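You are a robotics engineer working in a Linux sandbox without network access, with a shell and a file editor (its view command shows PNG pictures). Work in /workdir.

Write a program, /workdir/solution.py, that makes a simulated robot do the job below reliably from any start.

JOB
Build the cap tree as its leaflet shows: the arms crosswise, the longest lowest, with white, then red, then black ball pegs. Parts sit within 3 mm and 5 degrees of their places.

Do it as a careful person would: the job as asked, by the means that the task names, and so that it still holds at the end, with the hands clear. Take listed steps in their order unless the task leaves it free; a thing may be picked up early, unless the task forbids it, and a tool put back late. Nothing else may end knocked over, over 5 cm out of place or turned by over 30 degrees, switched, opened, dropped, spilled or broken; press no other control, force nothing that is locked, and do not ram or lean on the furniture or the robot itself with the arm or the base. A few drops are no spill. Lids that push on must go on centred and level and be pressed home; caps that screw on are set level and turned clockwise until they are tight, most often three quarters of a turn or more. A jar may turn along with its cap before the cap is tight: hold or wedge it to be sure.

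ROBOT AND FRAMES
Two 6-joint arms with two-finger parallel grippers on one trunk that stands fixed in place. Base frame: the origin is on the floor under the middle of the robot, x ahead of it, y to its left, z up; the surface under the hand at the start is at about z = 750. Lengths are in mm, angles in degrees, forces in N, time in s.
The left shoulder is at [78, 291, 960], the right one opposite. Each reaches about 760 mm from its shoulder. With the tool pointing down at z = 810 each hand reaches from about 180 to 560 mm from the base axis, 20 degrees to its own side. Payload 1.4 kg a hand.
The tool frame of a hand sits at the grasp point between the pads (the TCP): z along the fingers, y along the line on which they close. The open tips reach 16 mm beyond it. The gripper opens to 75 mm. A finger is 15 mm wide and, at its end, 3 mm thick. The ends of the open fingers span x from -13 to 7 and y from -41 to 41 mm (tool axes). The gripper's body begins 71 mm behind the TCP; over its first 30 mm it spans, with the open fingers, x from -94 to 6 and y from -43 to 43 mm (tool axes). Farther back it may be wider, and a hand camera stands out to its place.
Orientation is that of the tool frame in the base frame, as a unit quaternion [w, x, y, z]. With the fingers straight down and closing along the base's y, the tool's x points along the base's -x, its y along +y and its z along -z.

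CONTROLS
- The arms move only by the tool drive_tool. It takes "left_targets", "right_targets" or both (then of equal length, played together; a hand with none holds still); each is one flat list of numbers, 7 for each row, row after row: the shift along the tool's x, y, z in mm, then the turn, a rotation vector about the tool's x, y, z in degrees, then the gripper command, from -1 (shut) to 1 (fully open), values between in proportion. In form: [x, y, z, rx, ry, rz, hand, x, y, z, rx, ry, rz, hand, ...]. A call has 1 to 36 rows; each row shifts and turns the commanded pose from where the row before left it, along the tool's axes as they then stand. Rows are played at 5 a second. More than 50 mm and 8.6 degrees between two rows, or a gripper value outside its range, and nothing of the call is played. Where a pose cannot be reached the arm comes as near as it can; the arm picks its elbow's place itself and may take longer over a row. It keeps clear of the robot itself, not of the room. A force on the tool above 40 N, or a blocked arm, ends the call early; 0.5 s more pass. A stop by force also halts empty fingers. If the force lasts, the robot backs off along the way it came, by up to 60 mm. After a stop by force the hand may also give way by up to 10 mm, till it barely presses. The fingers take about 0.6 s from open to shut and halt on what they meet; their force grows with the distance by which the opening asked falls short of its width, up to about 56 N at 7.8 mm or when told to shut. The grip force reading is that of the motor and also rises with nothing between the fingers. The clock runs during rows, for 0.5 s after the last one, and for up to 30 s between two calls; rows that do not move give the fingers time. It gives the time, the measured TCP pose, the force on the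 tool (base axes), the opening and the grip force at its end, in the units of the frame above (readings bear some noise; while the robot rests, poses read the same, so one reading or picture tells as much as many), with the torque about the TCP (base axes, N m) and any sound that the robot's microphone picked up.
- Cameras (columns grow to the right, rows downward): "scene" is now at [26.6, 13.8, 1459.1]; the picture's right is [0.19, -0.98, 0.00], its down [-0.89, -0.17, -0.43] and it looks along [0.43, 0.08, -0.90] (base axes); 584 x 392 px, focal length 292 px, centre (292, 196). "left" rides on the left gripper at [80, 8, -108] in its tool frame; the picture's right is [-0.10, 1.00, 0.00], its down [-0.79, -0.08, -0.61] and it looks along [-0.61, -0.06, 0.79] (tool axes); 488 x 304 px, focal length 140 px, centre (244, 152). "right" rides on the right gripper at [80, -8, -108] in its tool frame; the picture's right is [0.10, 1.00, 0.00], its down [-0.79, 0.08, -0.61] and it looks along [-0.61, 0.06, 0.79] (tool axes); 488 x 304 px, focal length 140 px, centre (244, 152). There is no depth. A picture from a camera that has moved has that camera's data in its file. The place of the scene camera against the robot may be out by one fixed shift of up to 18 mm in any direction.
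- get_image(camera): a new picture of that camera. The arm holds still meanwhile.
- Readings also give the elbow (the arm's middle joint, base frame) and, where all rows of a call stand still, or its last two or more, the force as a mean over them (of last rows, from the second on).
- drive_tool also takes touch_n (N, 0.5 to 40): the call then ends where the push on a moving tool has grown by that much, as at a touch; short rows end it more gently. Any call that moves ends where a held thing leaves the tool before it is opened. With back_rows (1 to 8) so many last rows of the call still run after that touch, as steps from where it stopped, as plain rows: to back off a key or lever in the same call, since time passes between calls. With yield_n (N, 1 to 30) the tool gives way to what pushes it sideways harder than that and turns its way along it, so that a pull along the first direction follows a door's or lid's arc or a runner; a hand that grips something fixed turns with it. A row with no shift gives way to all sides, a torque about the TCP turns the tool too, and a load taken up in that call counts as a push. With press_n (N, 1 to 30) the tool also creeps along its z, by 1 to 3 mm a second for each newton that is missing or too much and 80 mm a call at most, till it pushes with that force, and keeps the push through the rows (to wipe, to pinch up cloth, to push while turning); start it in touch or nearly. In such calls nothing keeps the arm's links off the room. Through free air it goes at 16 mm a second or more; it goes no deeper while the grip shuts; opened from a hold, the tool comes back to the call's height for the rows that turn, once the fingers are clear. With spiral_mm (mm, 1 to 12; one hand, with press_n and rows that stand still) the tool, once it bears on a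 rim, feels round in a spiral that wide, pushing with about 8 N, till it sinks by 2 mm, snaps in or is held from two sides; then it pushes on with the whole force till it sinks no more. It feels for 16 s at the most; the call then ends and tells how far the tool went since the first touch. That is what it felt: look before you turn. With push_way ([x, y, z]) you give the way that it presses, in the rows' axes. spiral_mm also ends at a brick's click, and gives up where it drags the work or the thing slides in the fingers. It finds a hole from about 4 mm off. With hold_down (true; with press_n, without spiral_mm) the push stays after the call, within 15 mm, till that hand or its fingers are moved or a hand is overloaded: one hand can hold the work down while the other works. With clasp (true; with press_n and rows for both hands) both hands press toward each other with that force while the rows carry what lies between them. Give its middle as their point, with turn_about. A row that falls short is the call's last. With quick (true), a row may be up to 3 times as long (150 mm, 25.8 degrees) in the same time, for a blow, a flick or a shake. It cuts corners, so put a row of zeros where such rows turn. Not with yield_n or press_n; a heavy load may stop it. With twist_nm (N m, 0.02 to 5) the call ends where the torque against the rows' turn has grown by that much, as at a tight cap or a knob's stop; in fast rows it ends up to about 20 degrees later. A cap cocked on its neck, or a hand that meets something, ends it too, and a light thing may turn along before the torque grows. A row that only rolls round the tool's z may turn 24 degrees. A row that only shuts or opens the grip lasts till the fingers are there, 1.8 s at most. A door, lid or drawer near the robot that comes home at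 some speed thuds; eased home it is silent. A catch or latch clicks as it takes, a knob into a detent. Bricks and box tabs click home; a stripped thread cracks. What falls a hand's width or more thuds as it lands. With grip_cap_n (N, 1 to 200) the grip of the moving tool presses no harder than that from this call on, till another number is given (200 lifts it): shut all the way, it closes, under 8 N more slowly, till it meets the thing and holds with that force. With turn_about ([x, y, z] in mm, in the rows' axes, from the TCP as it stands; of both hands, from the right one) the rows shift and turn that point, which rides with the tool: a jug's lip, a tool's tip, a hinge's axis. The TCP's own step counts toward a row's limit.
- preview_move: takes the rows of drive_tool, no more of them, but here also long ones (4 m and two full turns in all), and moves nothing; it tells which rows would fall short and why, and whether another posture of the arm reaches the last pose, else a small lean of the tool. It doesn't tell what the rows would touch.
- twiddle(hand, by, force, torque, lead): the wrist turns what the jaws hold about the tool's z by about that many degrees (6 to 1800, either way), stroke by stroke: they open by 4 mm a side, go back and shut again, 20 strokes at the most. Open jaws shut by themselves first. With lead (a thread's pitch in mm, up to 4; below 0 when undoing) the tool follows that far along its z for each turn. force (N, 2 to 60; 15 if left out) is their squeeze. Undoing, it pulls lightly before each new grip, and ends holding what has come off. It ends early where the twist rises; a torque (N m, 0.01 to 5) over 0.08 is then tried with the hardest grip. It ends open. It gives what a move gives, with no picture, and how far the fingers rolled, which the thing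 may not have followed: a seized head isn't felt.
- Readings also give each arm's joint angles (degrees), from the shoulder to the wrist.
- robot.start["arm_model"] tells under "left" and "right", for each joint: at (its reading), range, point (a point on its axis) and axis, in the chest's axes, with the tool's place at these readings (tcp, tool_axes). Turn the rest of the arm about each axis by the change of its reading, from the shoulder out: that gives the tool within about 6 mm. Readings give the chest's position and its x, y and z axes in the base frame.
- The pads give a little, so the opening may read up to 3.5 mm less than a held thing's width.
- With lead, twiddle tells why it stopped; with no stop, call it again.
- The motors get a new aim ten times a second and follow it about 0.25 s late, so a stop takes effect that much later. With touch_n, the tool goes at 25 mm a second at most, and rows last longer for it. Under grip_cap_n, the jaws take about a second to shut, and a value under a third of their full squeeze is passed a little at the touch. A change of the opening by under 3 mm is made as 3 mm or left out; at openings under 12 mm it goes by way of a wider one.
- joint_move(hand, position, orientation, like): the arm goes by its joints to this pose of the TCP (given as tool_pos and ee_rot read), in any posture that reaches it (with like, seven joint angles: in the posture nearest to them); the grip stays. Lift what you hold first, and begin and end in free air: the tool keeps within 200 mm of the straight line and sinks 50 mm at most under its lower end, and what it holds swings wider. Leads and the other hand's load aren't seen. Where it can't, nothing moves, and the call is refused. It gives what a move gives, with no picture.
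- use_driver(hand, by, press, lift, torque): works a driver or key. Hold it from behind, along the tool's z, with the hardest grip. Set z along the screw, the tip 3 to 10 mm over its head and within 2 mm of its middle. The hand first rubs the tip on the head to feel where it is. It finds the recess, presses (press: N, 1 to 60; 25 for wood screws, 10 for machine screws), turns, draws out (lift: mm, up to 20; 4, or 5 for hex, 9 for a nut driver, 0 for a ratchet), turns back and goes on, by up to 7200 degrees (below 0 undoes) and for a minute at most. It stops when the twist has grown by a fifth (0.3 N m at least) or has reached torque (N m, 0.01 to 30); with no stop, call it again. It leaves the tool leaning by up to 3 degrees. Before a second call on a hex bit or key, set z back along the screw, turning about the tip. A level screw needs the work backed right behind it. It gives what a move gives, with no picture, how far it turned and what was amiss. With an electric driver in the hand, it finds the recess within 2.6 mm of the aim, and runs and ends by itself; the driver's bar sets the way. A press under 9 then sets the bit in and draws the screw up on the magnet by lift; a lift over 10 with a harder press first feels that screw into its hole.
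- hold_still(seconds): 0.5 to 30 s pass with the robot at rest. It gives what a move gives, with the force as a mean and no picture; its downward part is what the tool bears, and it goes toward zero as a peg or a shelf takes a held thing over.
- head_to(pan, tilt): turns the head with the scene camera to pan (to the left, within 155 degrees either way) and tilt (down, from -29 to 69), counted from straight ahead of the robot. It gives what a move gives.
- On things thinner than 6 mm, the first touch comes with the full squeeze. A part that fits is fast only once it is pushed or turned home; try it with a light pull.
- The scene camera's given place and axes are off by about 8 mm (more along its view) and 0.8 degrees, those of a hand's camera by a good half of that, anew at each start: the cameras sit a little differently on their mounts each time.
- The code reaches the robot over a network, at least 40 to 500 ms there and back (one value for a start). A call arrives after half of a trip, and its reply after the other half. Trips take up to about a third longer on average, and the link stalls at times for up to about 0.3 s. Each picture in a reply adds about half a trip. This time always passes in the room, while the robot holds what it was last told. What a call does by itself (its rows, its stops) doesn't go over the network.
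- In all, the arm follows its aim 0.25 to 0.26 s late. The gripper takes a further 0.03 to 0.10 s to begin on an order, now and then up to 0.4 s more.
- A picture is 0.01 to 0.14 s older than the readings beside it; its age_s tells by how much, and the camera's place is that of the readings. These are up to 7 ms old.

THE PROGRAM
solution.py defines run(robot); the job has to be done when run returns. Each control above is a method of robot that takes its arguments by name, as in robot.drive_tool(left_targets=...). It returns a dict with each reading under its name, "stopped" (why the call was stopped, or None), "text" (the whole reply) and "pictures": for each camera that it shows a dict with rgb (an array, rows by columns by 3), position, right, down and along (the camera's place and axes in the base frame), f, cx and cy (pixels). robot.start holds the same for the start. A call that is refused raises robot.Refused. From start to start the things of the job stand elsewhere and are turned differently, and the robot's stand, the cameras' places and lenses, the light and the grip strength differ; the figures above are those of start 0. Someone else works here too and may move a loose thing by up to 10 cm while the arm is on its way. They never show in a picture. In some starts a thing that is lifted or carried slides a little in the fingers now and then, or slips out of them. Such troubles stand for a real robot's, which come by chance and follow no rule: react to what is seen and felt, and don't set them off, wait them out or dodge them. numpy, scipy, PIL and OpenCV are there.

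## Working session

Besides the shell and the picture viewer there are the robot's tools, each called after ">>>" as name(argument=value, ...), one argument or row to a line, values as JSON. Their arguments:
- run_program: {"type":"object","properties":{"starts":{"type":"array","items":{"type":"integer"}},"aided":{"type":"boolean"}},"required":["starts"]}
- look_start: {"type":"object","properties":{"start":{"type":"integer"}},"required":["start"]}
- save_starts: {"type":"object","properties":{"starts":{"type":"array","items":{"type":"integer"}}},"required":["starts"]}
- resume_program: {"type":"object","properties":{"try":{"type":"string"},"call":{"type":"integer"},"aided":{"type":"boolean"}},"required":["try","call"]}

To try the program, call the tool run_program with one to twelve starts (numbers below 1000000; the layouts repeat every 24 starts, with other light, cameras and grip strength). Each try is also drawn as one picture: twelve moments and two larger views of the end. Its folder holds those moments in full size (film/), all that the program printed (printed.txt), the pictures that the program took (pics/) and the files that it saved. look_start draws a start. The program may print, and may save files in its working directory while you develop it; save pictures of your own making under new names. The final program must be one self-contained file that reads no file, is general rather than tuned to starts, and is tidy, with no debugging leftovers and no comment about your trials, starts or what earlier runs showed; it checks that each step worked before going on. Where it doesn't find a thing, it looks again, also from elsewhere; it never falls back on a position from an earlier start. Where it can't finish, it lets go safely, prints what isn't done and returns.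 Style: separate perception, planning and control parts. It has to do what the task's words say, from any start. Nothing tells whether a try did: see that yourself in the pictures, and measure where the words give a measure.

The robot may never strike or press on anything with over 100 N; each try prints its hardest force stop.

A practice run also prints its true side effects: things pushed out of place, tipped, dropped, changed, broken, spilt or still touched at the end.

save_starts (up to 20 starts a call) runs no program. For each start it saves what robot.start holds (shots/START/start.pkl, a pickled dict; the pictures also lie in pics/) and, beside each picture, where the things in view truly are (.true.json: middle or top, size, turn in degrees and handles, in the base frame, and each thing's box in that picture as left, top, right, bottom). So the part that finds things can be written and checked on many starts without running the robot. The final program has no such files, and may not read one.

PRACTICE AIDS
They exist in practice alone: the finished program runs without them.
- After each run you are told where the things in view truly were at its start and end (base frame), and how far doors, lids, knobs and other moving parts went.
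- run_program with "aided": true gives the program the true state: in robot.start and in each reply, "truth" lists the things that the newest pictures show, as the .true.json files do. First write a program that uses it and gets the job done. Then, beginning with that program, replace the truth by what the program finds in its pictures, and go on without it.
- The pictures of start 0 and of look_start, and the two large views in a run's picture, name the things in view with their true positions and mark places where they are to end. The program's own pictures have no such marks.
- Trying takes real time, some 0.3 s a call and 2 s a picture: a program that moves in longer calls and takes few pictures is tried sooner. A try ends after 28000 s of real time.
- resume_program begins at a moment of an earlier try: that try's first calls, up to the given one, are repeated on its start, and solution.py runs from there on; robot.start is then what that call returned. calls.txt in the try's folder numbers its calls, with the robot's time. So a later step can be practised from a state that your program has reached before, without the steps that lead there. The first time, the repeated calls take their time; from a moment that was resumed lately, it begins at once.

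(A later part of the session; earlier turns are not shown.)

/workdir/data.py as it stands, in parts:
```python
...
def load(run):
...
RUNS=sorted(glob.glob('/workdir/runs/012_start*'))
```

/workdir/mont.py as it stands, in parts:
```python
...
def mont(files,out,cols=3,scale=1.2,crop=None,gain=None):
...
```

```bash
cd /workdir && cat src/g_room.py src/j_arms.py dbg.py build.py data.py
```

```text
# =============================================================================
# Planning: free room and paths through it
# =============================================================================

TRUNK = Shape([box(350, 900, 850, 888, -25), cylinder(42, 888, 1500, 10)]
              + [cylinder(62, 888, 1010, *SHOULDER[hand][:2]) for hand in SIDE])
JOINT_REACH = np.array([8.0, 8, 7, 4, 3.5, 3])
FAR = 60.0


def other(hand):
    return "right" if hand == "left" else "left"


def place_points(T, points):
    """Points (m, 3) carried to each of the poses (n, 4, 4)."""
    return np.einsum("nij,mj->nmi", T[:, :3, :3], points) + T[:, None, :3, 3]


class Room:
    """The room as one hand finds it: with an opening, perhaps a load, and some bodies left out."""

    def __init__(self, belief, clutter, hand, opening, load=None, without=()):
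        self.belief, self.clutter, self.hand, self.load = belief, clutter, hand, load
        self.solids = [body.solid for body in belief.bodies if body.parent != hand and body not in without]
        spheres = gripper_spheres(opening)
        self.points, self.radii = spheres[:, :3], spheres[:, 3] + np.clip(-spheres[:, 2] / 14, 0, 6)
        T, places, axes = belief.arm(other(hand), belief.joints[other(hand)])
        centres, radii = link_spheres(places, axes)
        self.neighbour = np.vstack([centres, apply(T, [[-44, 0, -110], [-25, 0, -35], [70, 0, -118]])])
        self.neighbour_radii = np.r_[radii, 75, 70, 40] + 10

    def distance(self, points, ground=True):
        """How far points are from the things in the room, up to FAR and more."""
        flat = points.reshape(-1, 3)
        out = np.minimum(flat[:, 2] - TABLE_Z if ground else np.inf, self.clutter.distance(flat))
        for shape, T in self.solids:
            near = np.flatnonzero(((flat - apply(T, shape.centre)) ** 2).sum(1) < (shape.radius + 2 * FAR) ** 2)
            if len(near) and (ground or shape is not SHAPES["board"]):
                out[near] = np.minimum(out[near], shape.distance(apply(inv(T), flat[near])))
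        return out.reshape(points.shape[:-1])

    def from_robot(self, points):
        apart = norm(points[..., None, :] - self.neighbour, axis=-1) - self.neighbour_radii
        return np.minimum(apart.min(-1), TRUNK.distance(points) - 4)

    def clearance(self, q, with_load=True):
        """The least room (mm) around arm, gripper and load, for each row of joint angles."""
        T, places, axes = self.belief.arm(self.hand, q)
        centres, radii = link_spheres(places, axes)
        gripper = place_points(T, self.points)
        parts = [self.distance(gripper) - self.radii, self.from_robot(gripper[:, ::2]) - self.radii[::2],
                 self.distance(centres) - radii - 8, self.from_robot(centres[:, :7]) - radii[:7]]
        if self.load:
            shape, held = self.load
            links = np.einsum("nji,nmj->nmi", T[:, :3, :3], centres - T[:, None, :3, 3])
            parts.append(shape.distance(apply(inv(held), links)) - radii + 15)
            if with_load:
                skin = place_points(T @ held, shape.skin[::2])
                parts += [self.distance(skin) - 3, self.from_robot(skin[:, ::2]) - 3]
        return np.where(joint_margin(q) > 1, np.min([part.min(1) for part in parts], 0), -FAR)

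    def route(self, start, goal, want=22.0):
        """Joint angles along a free way between two postures, or None."""
        ends = np.array([start, goal])
        at_ends = np.minimum(self.clearance(ends) - 2, want)

        def need(q):
            away = norm((q[:, None] - ends) * JOINT_REACH, axis=-1)
            return np.minimum((at_ends + np.maximum(away - 10, 0) / 10).min(1), want)

        def stretch(a, b):
            return np.linspace(a, b, int(norm((b - a) * JOINT_REACH) / 14) + 2)

        def is_free(a, b):
            q = stretch(a, b)
            return all((self.clearance(part) >= need(part)).all() for part in (q[::5], q))

        if is_free(start, goal):
            return stretch(start, goal)
        nodes = self._waypoints(ends)
        nodes = np.vstack([ends, nodes[self.clearance(nodes) >= need(nodes)]])
        cost, free = norm((nodes[:, None] - nodes) * JOINT_REACH, axis=-1) ** 1.2 + 30, set()
        for _ in range(700):
            before = dijkstra(cost, indices=0, return_predecessors=True)[1]
            if before[1] < 0:
                break
            way = [1]
            while way[-1]:
                way.append(before[way[-1]])
            for a, b in zip(way, way[1:]):
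                if (a, b) not in free and not is_free(nodes[a], nodes[b]):
                    cost[a, b] = cost[b, a] = 0
                    break
                free.add((a, b))
            else:
                return np.vstack([stretch(nodes[b], nodes[a]) for a, b in zip(way, way[1:])][::-1])
        return None

    def _waypoints(self, ends):
        """Postures up and back from both ends, and scattered between them."""
        rng, backed = np.random.default_rng(len(self.solids)), []
        for T in self.belief.arm(self.hand, ends)[0]:
            inward = unit((SHOULDER[self.hand] - T[:3, 3]) * [1, 1, 0])
            backed += [shifted(T, up * Z + back * way) for up in (0, 50, 110, 190) for back in (0, 60, 140)
                       for way in (-T[:3, 2], inward)]
        backed = np.unique(self.belief.joints_for(self.hand, np.array(backed)), axis=0)
        backed = backed[joint_margin(backed) > 2]
        a, b = backed[rng.integers(len(backed), size=(2, 160))]
        mixed = a + rng.random((160, 1)) * (b - a) + rng.normal(size=(160, 6)) * 14 + [0, -10, 0, 0, 0, 0]
        return np.vstack([backed, mixed])


# =============================================================================
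# Control: the arms
# =============================================================================


class Trouble(Exception):
    """A step did not go as planned."""


class Arm:
    """Moves one hand. Poses given to it are where the tool is truly to be."""

    def __init__(self, robot, belief, hand):
        self.robot, self.belief, self.hand = robot, belief, hand
        self.aim, self.grip, self.reply = tool_reading(robot.start, hand), 1.0, robot.start

    @property
    def tool(self):
        return self.belief.frame(self.hand)

    @property
    def reading(self):
        return forward(self.hand, self.belief.joints[self.hand])[0]

    @property
    def force(self):
        return np.array(self.reply[f"{self.hand}_ft_force"], float)

    @property
    def opening(self):
        return self.belief.opening[self.hand]

    def play(self, aims, still=0, **options):
        """Send the commanded pose through the aims, a row each. Returns why it stopped, if it did."""
        aims = list(aims) + [aims[-1] if len(aims) else self.aim] * still
        for first in range(0, len(aims), 36):
            rows = []
            for aim in aims[first:first + 36]:
                step, self.aim = inv(self.aim) @ aim, aim
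                rows += [*step[:3, 3], *rotvec(step[:3, :3]), self.grip]
            self.reply = self.robot.drive_tool(**{f"{self.hand}_targets": [float(x) for x in rows]}, **options)
            self.belief.read(self.reply)
            short = next((key for key in self.reply if "out of reach" in key), None)
            note("play", self.hand, len(rows) // 7, options, "lag", gap_between(self.reading, self.aim, self.reading[:3, 3]), "F", self.force, "gap", self.opening, self.reply["stopped"], short)  #DBG
            if self.reply["stopped"] or short or options.get("press_n"):
                self.aim = self.reading
                return self.reply["stopped"] or short
        return None

    def follow(self, path, pace=32.0):
        """Go along a path of joint angles, at most `pace` mm a row, easing in and out."""
        poses = forward(self.hand, path)[0]
        steps = [max(norm(b[:3, 3] - a[:3, 3]) / pace, norm(rotvec(a[:3, :3].T @ b[:3, :3])) / (pace / 5.5))
                 for a, b in zip(poses, poses[1:])]
        along = np.r_[0, np.cumsum(steps)]
        t = np.linspace(0, 1, int(1.25 * along[-1]) + 3)[1:]
        marks = along[-1] * (t - 0.25 * np.sin(2 * np.pi * t) / (2 * np.pi))
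        q = np.stack([np.interp(marks, along, path[:, k]) for k in range(6)], -1)
        stopped = self.play(forward(self.hand, q)[0])
        if stopped:
            raise Trouble(f"the {self.hand} arm was stopped on its way ({stopped})")

    def slide(self, T, pace=10.0, **options):
        """Go straight to a pose nearby, by the difference to where the tool is now."""
        q = self.belief.joints_for(self.hand, T)
        if joint_margin(q) < 0.5:
            raise Trouble(f"the {self.hand} hand does not reach that far")
        step = gap_between(self.reading, forward(self.hand, q)[0], self.reading[:3, 3])
        n = int(max(norm(step[:3]) / pace, norm(step[3:]) / (pace / 4))) + 1
        return self.play([twist(step * k / n, self.aim[:3, 3]) @ self.aim for k in range(1, n + 1)], **options)

    def settle(self, T, within=0.5, tries=3):
        """Go to a pose nearby and correct for the joints' friction."""
        for _ in range(tries):
            if self.slide(T):
                raise Trouble(f"the {self.hand} hand met something")
            off = gap_between(self.tool, T, T[:3, 3])
            if norm(off[:3]) < within and norm(off[3:]) < within:
                break

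    def set_opening(self, opening, **options):
        self.grip = float(np.clip(2 * opening / FULL_OPENING - 1, -1, 1))
        self.play([], still=3, **options)


import pickle as _pk
def draw(view,things,scale=2,crop=None,colour=(0,255,0)):
    im=cv2.resize(np.clip(view.rgb[...,::-1]*1.25,0,255).astype('uint8'),None,fx=scale,fy=scale,interpolation=cv2.INTER_CUBIC)
    if len(things):
        a,b=view.outline(things)
        for p,q in zip(view.project(a*.75+b*.25)[0],view.project(a*.25+b*.75)[0]):
            if abs(p-q).max()<40: cv2.line(im,tuple((((p+.5)*scale-.5)*16).astype(int)),tuple((((q+.5)*scale-.5)*16).astype(int)),colour,1,cv2.LINE_AA,4)
    if crop is not None: im=im[int(crop[1]*scale):int(crop[3]*scale),int(crop[0]*scale):int(crop[2]*scale)]
    return im
KIND={'tree foot':'foot','trunk block':'block','ball peg':'peg','tree top':'top','cap tree board':'board','long arm':'long arm','medium arm':'medium arm','short arm':'short arm'}
def true_bodies(things,tilted=False):
    out=[]
    for t in things:
        if t['name'] in KIND and 'size' in t and (tilted or not t['tilt']):
            k=KIND[t['name']];c=np.array(t['centre']);c[2]=t['foot_top_z'][0]
            b=Body(k,pose(rot((t['yaw']+(90 if k=='board' else 0))*Z),c));b.truth=t;out.append(b)
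    return out
np.set_printoptions(precision=1,suppress=True,linewidth=250)
_LOG=[]
def note(*a):
    s=' '.join(('%.2f'%x if isinstance(x,float) else str(x)) for x in a)
    with open('log.txt','a') as f: f.write(s+'\n')
class NoClutter:
    def distance(self,p): return np.full(len(p),1e3)
def truth_of(r):
    t=r.get('truth') or []
    return t if isinstance(t,list) else t['things']
import glob,sys,re
"""build.py [extra.py ...]: dev build keeps the DEBUG lines; 'final' strips them."""
src=''.join(open(f).read() for f in sorted(glob.glob('/workdir/src/[a-z]_*.py')))
args=sys.argv[1:]
if args==['final']:
    src=''.join(l for l in src.splitlines(True) if not l.rstrip().endswith('#DBG'))
    open('/workdir/solution.py','w').write(src.rstrip()+'\n')
else:
    src+='\n'+open('/workdir/dbg.py').read()
    open('/workdir/sol.py','w').write(src)
    open('/workdir/solution.py','w').write(src+''.join('\n'+open(f).read() for f in args))
import pickle,glob
from sol import *
def load(run):
    start,log=pickle.load(open(run+'/log.pkl','rb'))
    T={}
    for t in truth_of(start)+[t for l in log for t in l[3]]:
        if 'size' in t: T[(t['name'],tuple(np.round(np.array(t['centre'])/8)))]=t
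    L=[]
    for t in T.values():
        if not any(o['name']==t['name'] and norm(np.array(o['centre'])-t['centre'])<15 for o in L): L.append(t)
    return start,log,L
RUNS=sorted(glob.glob('/workdir/runs/012_start*'))
```

```bash
cd /workdir && cat x1.py x2.py t4.py lg.py mont.py; ls runs runs/012_start24 shots | head -100
```

```text
class Rig:
    def __init__(s,robot):
        s.robot=robot;s.B=Belief(robot.start);s.tr=Tracker(s.B);s.arms={h:Arm(robot,s.B,h) for h in SIDE};s.n=0
    def look(s,cam,tag=''):
        r=s.robot.get_image(camera=cam);v=s.tr.absorb(cam,r['pictures'][cam]);s.truth=truth_of(r);s.n+=1
        cv2.imwrite('o%03d_%s_%s.jpg'%(s.n,cam,tag),draw(v,[b.solid for b in s.B.bodies],2))
        note('look',s.n,cam,tag,' '.join('%s:%.2f'%(b.name.replace(' ','_'),f.quality) for b,f in v.fits.items() if f.size>5))
        return v
    def cmp(s,b,r=None):
        T=[t for t in (truth_of(r) if r else s.truth) if KIND.get(t['name'])==b.kind and 'size' in t]
        if not T: return
        mid=apply(b.T,[0,0,b.shape.height/2]);t=min(T,key=lambda t:norm(mid-t['centre']))
        note('   truth',b.name,t['centre'],t['yaw'],t['tilt'],'est',mid,'yaw %.1f tilt %.1f'%(np.degrees(np.arctan2(b.T[1,0],b.T[0,0])),angle(b.axis,Z)))
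    def room(s,h,**k):
        L=s.B.riders(h)
        return Room(s.B,NoClutter(),h,s.B.opening[h],(L[0].shape,L[0].local) if L else None,**k)
    def go(s,h,T):
        p=s.room(h).route(s.B.joints[h],s.B.joints_for(h,T))
        if p is None: raise Trouble('no route')
        s.arms[h].follow(p)
    def park(s,h): s.go(h,pose(tool_axes(-30*SIDE[h],0),[260,420*SIDE[h],990]))
    def begin(s):
        s.robot.head_to(pan=0,tilt=60)
        for h in SIDE: s.park(h)
        r=s.robot.get_image(camera='scene')
        for b in true_bodies({(t['name'],tuple(t.get('centre',()))):t for t in truth_of(s.robot.start)+truth_of(r)}.values()): s.B.add(b,spread((.5,.5,.2),(.2,.2,.6)) if b.kind!='board' else spread((.3,.3,.01),(.01,.01,.3)))
        s.look('scene')
        for h in SIDE: s.look(h)
    def choose(s,h,b,goals,psis,phis,point,op=52):
        best=None;room=Room(s.B,NoClutter(),h,op,without=[b])
        for psi,phi,g in product(psis,phis,goals):
            R=tool_axes(psi,phi);G=pose(R,point(R));Ts=[b.T@G,shifted(b.T@G,50*unit(Z-(b.T@G)[:3,2])),g@G,shifted(g@G,50*Z)]
            q=s.B.joints_for(h,np.array(Ts));m=joint_margin(q).min()
            if m<4 or room.clearance(q).min()<1: continue
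            c=abs(phi-phis[0])/10-min(m,25)/10
            if best is None or c<best[0]: best=(c,G,g,psi,phi,m)
        note('choose',b.name,best and best[3:]);return best[1:3]
    def pick(s,h,b,G,op=56,**kw):
        a=s.arms[h];a.set_opening(op);back=unit(Z-(b.T@G)[:3,2])
        s.go(h,shifted(b.T@G,60*back));s.look(h,'standoff');s.cmp(b)
        a.settle(shifted(b.T@G,15*back));s.look(h,'near');s.cmp(b)
        a.settle(b.T@G);a.set_opening(0,**kw);a.play([],still=3)
        s.B.attach(b,h);s.B.loosen(b,spread((.4,2,.4),(2,.7,2),a.tool[:3,:3]))
        a.slide(shifted(a.tool,50*Z));s.look(h,'held');s.cmp(b);note('held',gap_between(inv(G),b.local,ORIGIN))
    def hover(s,h,b,goal,depth):
        a=s.arms[h]
        s.go(h,shifted(goal(),(depth+30)*Z)@inv(b.local));s.look(h,'hover');s.cmp(b)
        for d in (14,4):
            a.settle(shifted(goal(),(depth+d)*Z)@inv(b.local));s.look(h,'align');s.cmp(b)
    def lower(s,h,b,goal,depth,off=(0,0,0),step=2,push=6,skip=0):
        a=s.arms[h]
        if not skip: a.settle(shifted(goal(),(depth+4)*Z+off)@inv(b.local))
        for i in range(60):
            a.play([shifted(a.aim,-step*Z)])
            e=gap_between(goal(),b.T,goal()[:3,3]);note('  down',e);s.cmp(b,a.reply)
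            if e[2]<-8: break
            if a.reading[2,3]-a.aim[2,3]>push: break
        return e[2]
    def release(s,h,b,foot):
        a=s.arms[h];a.slide(shifted(a.tool,0*Z));a.play([shifted(a.aim,(a.reading[2,3]-a.aim[2,3])*Z)]);a.set_opening(56)
        s.B.attach(b,foot);s.B.loosen(b,spread(1,1))
        a.slide(shifted(a.tool,50*unit(Z-a.tool[:3,2])));s.look(h,'after');s.cmp(b);s.cmp(foot)
def armpoint(R): return np.array([0,0,2.5-min((R@[x,0,16])[2] for x in(6.4,-8))])
def run(robot):
    s=Rig(robot);s.begin();B=s.B;foot=B.of_kind('foot')[0]
    def do(h,b,goals,psis,phis,point,depth,off,spiral,**kw):
        G,g=s.choose(h,b,[foot.T@g for g in goals],psis,phis,point);g=inv(foot.T)@g;goal=lambda:foot.T@g
        s.pick(h,b,G,**kw);s.hover(h,b,goal,depth);a=s.arms[h]
        note('OFFSET',off)
        if spiral:
            a.settle(shifted(goal(),(depth+2)*Z+off)@inv(b.local));s.cmp(b,a.reply)
            a.play([],still=3,press_n=spiral,spiral_mm=5,push_way=[float(x) for x in a.tool[:3,:3].T@-Z]);note(a.reply['text'][:900]);s.cmp(b,a.reply);s.cmp(foot,a.reply)
            note('  at',gap_between(goal(),b.T,goal()[:3,3]))
        s.lower(h,b,goal,depth,np.array(off),step=4 if b.kind!='peg' else 1.5,push=6 if b.kind!='peg' else 3,skip=spiral);s.look(h,'down');s.cmp(b);s.cmp(foot);s.cmp(arm)
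        s.release(h,b,foot);s.cmp(arm);return g
    arm=B.of_kind('long arm')[0]
    g=do('left',arm,[pose(rot(k*90*Z),90*Z) for k in range(4)],(0,180),(20,10,30,0,-10),armpoint,32,(2,2.5,0),6)
    s.park('left')
    ends=sorted((g@pose(p=(e*144,0,1)) for e in(1,-1)),key=lambda T:(foot.T@T)[1,3])
    pegs=sorted(B.of_kind('peg'),key=lambda b:-b.centre[1]+b.centre[0]/10)
    do('right',pegs[0],[ends[0]@pose(rot(k*30*Z)) for k in range(12)],range(0,360,30),(30,20,40),lambda R:42*Z,13,(0,0,0),0)
    blk=min(B.of_kind('block'),key=lambda b:norm(b.centre[:2]-[60,-300]))
    do('right',blk,[pose(rot(k*90*Z),104*Z) for k in range(4)],range(0,360,90),(30,20,40,50),lambda R:52*Z,18,(0,0,0),0)
    do('right',pegs[1],[ends[1]@pose(rot(k*30*Z)) for k in range(12)],range(0,360,30),(30,20,40),lambda R:42*Z,13,(2.5,2,0),3)
    s.park('right');s.look('scene')

def run(robot):
    B=Belief(robot.start);arms={h:Arm(robot,B,h) for h in SIDE};log=[]
    def go(h,p,head,tilt):
        s=SIDE[h];T=pose(tool_axes(head*s,tilt),np.array(p)*[1,s,1])
        arms[h].follow(Room(B,NoClutter(),h,75).route(B.joints[h],B.joints_for(h,T)),45)
    def look(c):
        r=robot.get_image(camera=c);log.append((c,dict(B.joints),r['pictures'][c],truth_of(r)))
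    robot.head_to(pan=0,tilt=60)
    for h in SIDE: go(h,(250,430,1000),-20,20)
    look('scene')
    for h in SIDE:
        look(h);go(h,(300,110,1010),-15,20);look(h);go(h,(440,290,985),-60,15);look(h);go(h,(250,430,1000),-20,20)
    _pk.dump((robot.start,log),open('log.pkl','wb'))
from data import *
S={}
for run in RUNS:
    start,log,L=load(run);B=Belief(start);tr=Tracker(B)
    if not any(t['name']=='cap tree board' for t in L): L.append(dict(name='cap tree board',centre=[465,70,761],size=0,yaw=-90,tilt=0,foot_top_z=[750,773]))
    for b in true_bodies(L): B.add(b,spread((.5,.5,.2),(.2,.2,.6)) if b.kind!='board' else spread((.3,.3,.01),(.01,.01,.3)))
    for c,J,p,_ in log:
        for h in SIDE: B.moved(h,forward(h,J[h])[0])
        v=tr.absorb(c,p);al=[b.solid for b in B.bodies];bd=B.of_kind('board')[0]
        def col(P):
            ok=v.sees(P,al);return np.log(v.sample(v.project(P[ok])[0][:,None])[:,0]+3) if ok.sum() else np.zeros((0,3))
        g=np.array(list(product(range(-165,170,10),range(-300,305,10),[8.5])),float);ref=np.median(col(apply(bd.T,g)),0)
        def add(k,c):
            if len(c): c=c-ref;S.setdefault(k,[]).append(np.c_[c.mean(1),c[:,0]-c[:,1],c[:,2]-c[:,1],np.full(len(c),RUNS.index(run)),np.full(len(c),c=='scene' if 0 else v.camera=='scene')])
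        add('board',col(apply(bd.T,g)))
        t=np.array(list(product(range(-165,170,10),list(range(-420,-325,10))+list(range(325,370,10)),[.5])),float);add('table',col(apply(bd.T,t)))
        for b in B.bodies:
            if b.kind=='board' or not v.fits[b].found: continue
            P=apply(b.T,b.shape.skin+.5*b.shape.normals);N=b.shape.normals@b.T[:3,:3].T;d=v.eye-P
            ok=(N*d).sum(1)/norm(d,axis=1)>.6
            if b.kind=='peg': ok&=b.shape.skin[:,2]>28
            cc=col(P[ok]);k=b.kind
            if k=='peg' and len(cc):
                m=np.median(cc-ref,0);k='red' if m[0]-m[1]>.4 else 'white' if m.mean()>-.35 else 'black'
            add('arm' if 'arm' in k else k,cc)
        if c=='scene': S.setdefault('ref',[]).append(np.array([[ref.mean(),ref[0]-ref[1],ref[2]-ref[1],0,1]]))
S={k:np.vstack(s) for k,s in S.items()};pickle.dump(S,open('S.pkl','wb'))
np.set_printoptions(precision=2)
for k,s in S.items(): print(k,len(s),*[np.percentile(s[:,i],[3,25,50,75,97]) for i in range(3)])
im=np.full((600,1200,3),255,'uint8');C=dict(board=(120,200,220),table=(220,170,170),foot=(0,140,255),block=(0,90,200),top=(200,0,200),arm=(30,50,90),red=(0,0,255),white=(0,200,0),black=(0,0,0))
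for k in C:
    s=S[k][np.random.permutation(len(S[k]))[:1500]]
    for l,a,b,*_ in s:
        cv2.circle(im,(int(200+a*350),int(300-b*350)),1,C[k],-1);cv2.circle(im,(int(900+(a-b)*250),int(200-l*220)),1,C[k],-1)
cv2.imwrite('v/a.png',im)
import sys,re,glob
d=sorted(glob.glob('/workdir/runs/%s*'%sys.argv[1]))[0]
L=open(d+'/log.txt').read().splitlines();a=int(sys.argv[2]) if len(sys.argv)>2 else 0;b=int(sys.argv[3]) if len(sys.argv)>3 else 10**6
n=0;prev=''
for l in L:
    m=re.match(r'look (\d+)',l)
    if m: n=int(m.group(1));l=' '.join(l.split()[:7])
    if not a<=n<b: continue
    l=re.sub(r'\s+',' ',l).replace('None None','').replace('[ ','[').replace('.0,',',').replace('.00','').replace('{} ','')
    if l.startswith('play'):
        prev=re.sub(r'lag \[(\S+ \S+ \S+) .*?\]',r'lag [\1]',l);continue
    if l.startswith(' down'): l=prev[5:]+re.sub(r'\[(\S+ \S+ \S+) .*?\]',r'[\1]',l);sys.stdout.write(l);continue
    print(l[:230])
import cv2,numpy as np,sys,glob,os
def mont(files,out,cols=3,scale=1.2,crop=None,gain=None):
    ims=[]
    for f in files:
        i=cv2.imread(f) if isinstance(f,str) else f
        if crop: i=i[crop[1]:crop[3],crop[0]:crop[2]]
        g=gain or min(3,200/max(np.percentile(i,98),1))
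        i=cv2.resize(np.clip(i*float(g),0,255).astype('uint8'),None,fx=scale,fy=scale,interpolation=cv2.INTER_CUBIC)
        if isinstance(f,str): cv2.putText(i,os.path.basename(f),(2,12),0,0.45,(0,255,255),1)
        ims.append(i)
    H=max(i.shape[0] for i in ims);W=max(i.shape[1] for i in ims)
    ims=[cv2.copyMakeBorder(i,0,H-i.shape[0],0,W-i.shape[1],0) for i in ims]
    while len(ims)%cols: ims.append(ims[0]*0)
    cv2.imwrite(out,np.vstack([np.hstack(ims[r:r+cols]) for r in range(0,len(ims),cols)]))
runs:
002_start1
004_start0
005_start2
006_start18
006_start8
006_start9
007_start7
008_start7
009_start23
010_start23
011_start23
012_start24
012_start26
012_start28
012_start29
012_start34
012_start36
012_start38
012_start39
012_start41
012_start43
012_start44
012_start46

runs/012_start24:
calls.txt
film
film.png
log.pkl
log.txt
pics
printed.txt
solution.py

shots:
0
1
10
11
12
13
14
15
16
17
18
19
2
20
21
22
23
3
4
5
6
7
8
9
```

View /workdir/start0/pics/000_scene.png

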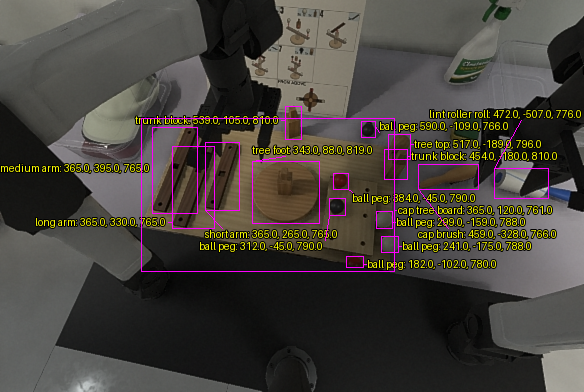

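```bash
cd /workdir && python3 build.py && cat > t5.py <<'E'
from data import *
from mont import mont
ims=[]
for run in RUNS:
    start,log,L=load(run)
    ims.append(np.ascontiguousarray(log[0][2]['rgb'][...,::-1]))
mont(ims,'v/a.png',3,1.1,crop=(20,40,570,330))
E
python3 t5.py; cat shots/5/pics/000_scene.true.json | head -60
```

```text
{"time_s": 0.0, "things": [{"name": "tree foot", "centre": [340.0, 63.0, 819.0], "size": [170.0, 170.0, 122.0], "yaw": 91.0, "tilt": 0, "foot_top_z": [758.0, 880.0], "box": [246, 184, 305, 240]}, {"name": "long arm", "centre": [362.0, 280.0, 765.0], "size": [320.0, 34.0, 14.0], "yaw": 0.0, "tilt": 0, "foot_top_z": [758.0, 772.0], "box": [185, 156, 220, 256]}, {"name": "ball peg", "centre": [238.0, -95.0, 790.0], "size": [38.0, 38.0, 61.0], "yaw": -90.0, "tilt": 0, "foot_top_z": [760.0, 821.0], "box": [325, 238, 340, 253]}, {"name": "ball peg", "centre": [376.0, -369.0, 766.0], "size": [38.0, 38.0, 61.0], "yaw": -149.0, "tilt": 73, "foot_top_z": [732.0, 799.0], "box": [417, 201, 433, 213]}, {"name": "trunk block", "centre": [578.0, -76.0, 767.0], "size": [34.0, 34.0, 104.0], "yaw": 27.0, "tilt": 90, "foot_top_z": [750.0, 784.0], "box": [307, 139, 339, 159]}, {"name": "medium arm", "centre": [388.0, 432.0, 757.0], "size": [260.0, 34.0, 14.0], "yaw": 4.0, "tilt": 0, "foot_top_z": [750.0, 764.0], "box": [141, 157, 172, 234]}, {"name": "ball peg", "centre": [382.0, -95.0, 790.0], "size": [38.0, 38.0, 61.0], "yaw": -90.0, "tilt": 0, "foot_top_z": [760.0, 821.0], "box": [325, 189, 338, 204]}, {"name": "ball peg", "centre": [217.0, -229.0, 788.0], "size": [38.0, 38.0, 61.0], "yaw": 114.0, "tilt": 0, "foot_top_z": [758.0, 819.0], "box": [377, 248, 393, 264]}, {"name": "trunk block", "centre": [277.0, -234.0, 810.0], "size": [34.0, 34.0, 104.0],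 "yaw": -8.0, "tilt": 0, "foot_top_z": [758.0, 862.0], "box": [374, 222, 396, 245]}, {"name": "short arm", "centre": [362.0, 215.0, 765.0], "size": [200.0, 34.0, 14.0], "yaw": 0.0, "tilt": 0, "foot_top_z": [758.0, 772.0], "box": [213, 191, 232, 236]}, {"name": "ball peg", "centre": [459.0, -101.0, 788.0], "size": [38.0, 38.0, 61.0], "yaw": 115.0, "tilt": 0, "foot_top_z": [758.0, 819.0], "box": [327, 167, 340, 181]}, {"name": "ball peg", "centre": [310.0, -95.0, 790.0], "size": [38.0, 38.0, 61.0], "yaw": -90.0, "tilt": 0, "foot_top_z": [760.0, 821.0], "box": [325, 212, 339, 227]}, {"name": "tree top", "centre": [447.0, -197.0, 796.0], "size": [48.0, 48.0, 76.0], "yaw": 62.0, "tilt": 0, "foot_top_z": [758.0, 834.0], "box": [355, 168, 375, 191]}, {"name": "cap tree board", "centre": [363.0, 70.0, 761.0], "size": [620.0, 350.0, 23.0], "yaw": -90.0, "tilt": 0, "foot_top_z": [750.0, 773.0], "box": [156, 154, 385, 271]}, {"name": "cap brush", "centre": [459.0, -378.0, 766.0], "size": [175.0, 38.0, 32.0], "yaw": -62.0, "tilt": 0, "foot_top_z": [750.0, 782.0], "box": [399, 168, 448, 194]}]}
```

View /workdir/v/a.png

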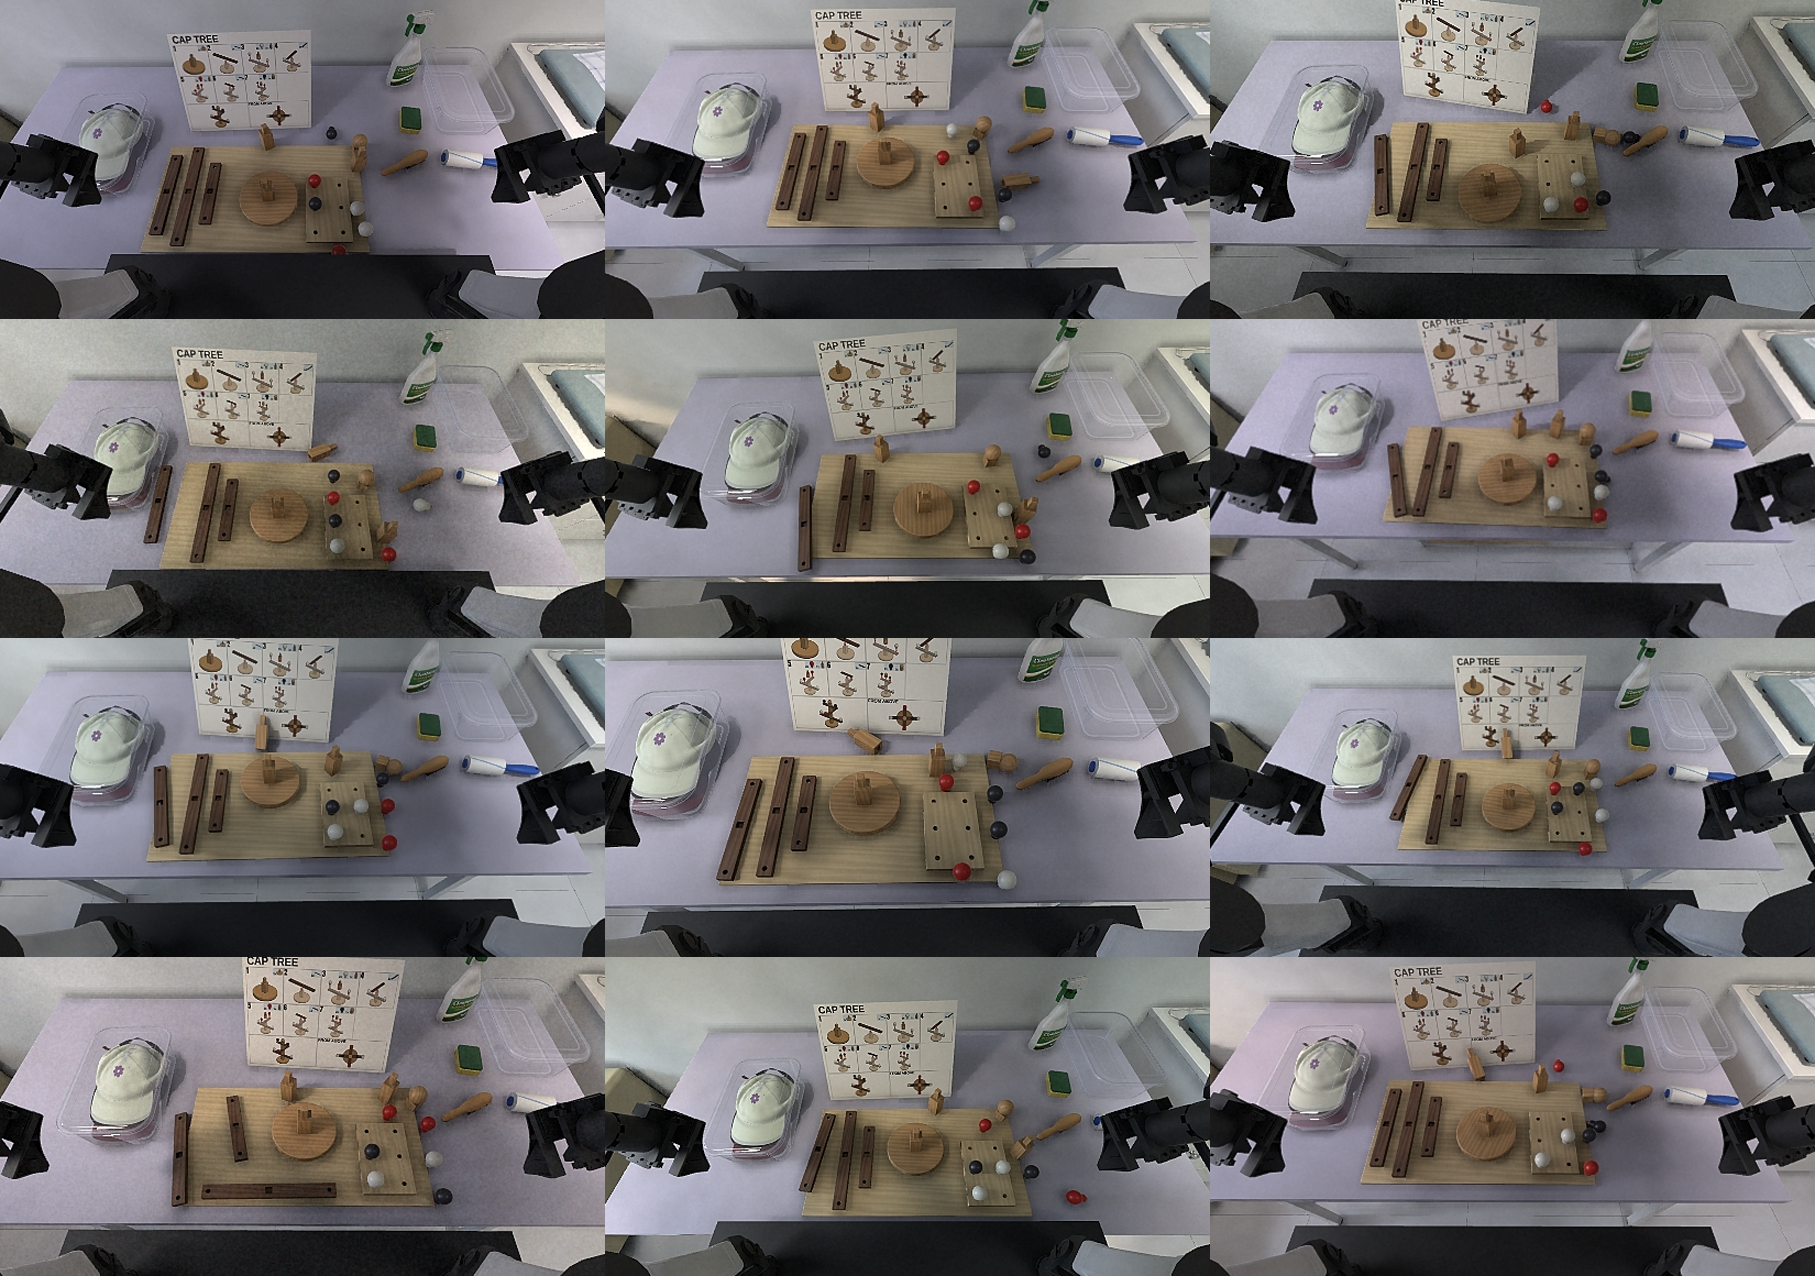

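```bash
cd /workdir && cat > t5.py <<'E'
from data import *
from mont import mont
ims=[]
for run in RUNS[2:12:3]:
    start,log,L=load(run)
    for k in (2,3,5,6): ims.append(np.ascontiguousarray(log[k][2]['rgb'][...,::-1]))
mont(ims,'v/a.png',4,1.0)
E
python3 t5.py; python3 - <<'E'
import json,glob
for s in range(24):
    T={}
    for f in glob.glob(f'/workdir/shots/{s}/pics/*.true.json'):
        for t in json.load(open(f))['things']:
            if 'size' in t: T[(t['name'],tuple(t['centre']))]=t
    o=[]
    for t in T.values():
        n=t['name']
        if n in('tree foot','cap tree board') or (t['tilt'] and n not in('cap brush','lint roller roll')):
            o.append('%s(%d,%d,%d y%d t%d)'%(n.replace('cap tree ','').replace('tree ','').replace('trunk ','').replace('ball ',''),*t['centre'],t['yaw'],t['tilt']))
    print(s,' '.join(sorted(o)))
E
```

```text
0 board(365,120,761 y-90 t0) foot(343,88,819 y94 t0) peg(590,-109,766 y-59 t73)
1 board(515,170,761 y-90 t0) foot(476,143,819 y-94 t0)
2 block(421,-319,767 y-174 t90) board(467,66,761 y-91 t0) foot(487,66,819 y-91 t0)
3 foot(433,41,819 y172 t0)
4 board(465,70,761 y-90 t0) foot(386,62,819 y100 t0) peg(575,-358,766 y43 t73) peg(702,-107,766 y71 t73) top(573,-280,772 y69 t82)
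5 block(578,-76,767 y27 t90) board(363,70,761 y-90 t0) foot(340,63,819 y91 t0) peg(376,-369,766 y-149 t73)
6 board(465,20,761 y-90 t0) foot(485,20,819 y-90 t0) top(569,-330,772 y-22 t82)
7 board(515,70,761 y-90 t0) foot(486,59,819 y-61 t0)
8 board(365,20,761 y-90 t0) foot(347,15,819 y77 t0)
9 board(365,170,761 y-91 t0) foot(325,141,819 y171 t0)
10 board(416,-38,761 y-90 t0) foot(377,-58,819 y3 t0) medium arm(337,277,764 y-169 t10) peg(588,-456,766 y-130 t73)
11 foot(401,50,819 y162 t0)
12 board(509,55,761 y-92 t0) foot(474,23,819 y-80 t0) peg(481,-260,770 y148 t55)
13 board(465,170,761 y-90 t0) foot(404,158,819 y-44 t0) peg(558,-227,766 y38 t73)
14 block(689,109,793 y-95 t57) foot(519,78,819 y91 t0) top(575,-276,772 y62 t82)
15 block(635,84,767 y143 t90) board(415,70,761 y-90 t0) foot(435,70,819 y-90 t0) top(552,-280,772 y69 t82)
16 board(415,20,761 y-90 t0) foot(394,-12,819 y-91 t0) peg(433,-440,766 y-119 t73) top(317,-340,772 y-161 t82)
17 block(681,15,796 y98 t52) board(467,20,761 y-90 t0) foot(432,2,819 y-96 t0) medium arm(516,337,764 y-10 t10)
18 board(365,120,761 y-90 t0) foot(296,96,819 y98 t0)
19 board(415,-30,761 y-90 t0) foot(435,-30,819 y-90 t0) medium arm(366,285,764 y-169 t10)
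20 board(369,-27,761 y-90 t0) foot(389,-27,819 y-90 t0) peg(240,-466,766 y-175 t73)
21 board(415,20,761 y-90 t0) foot(343,12,819 y75 t0) peg(406,-487,766 y14 t73)
22 block(686,102,788 y23 t64) board(465,70,761 y-90 t0) foot(435,54,819 y161 t0) peg(468,-266,766 y89 t73) peg(706,-177,766 y74 t73) top(575,-278,772 y175 t82)
23 board(415,70,761 y-90 t0) foot(363,56,819 y-16 t0)
```

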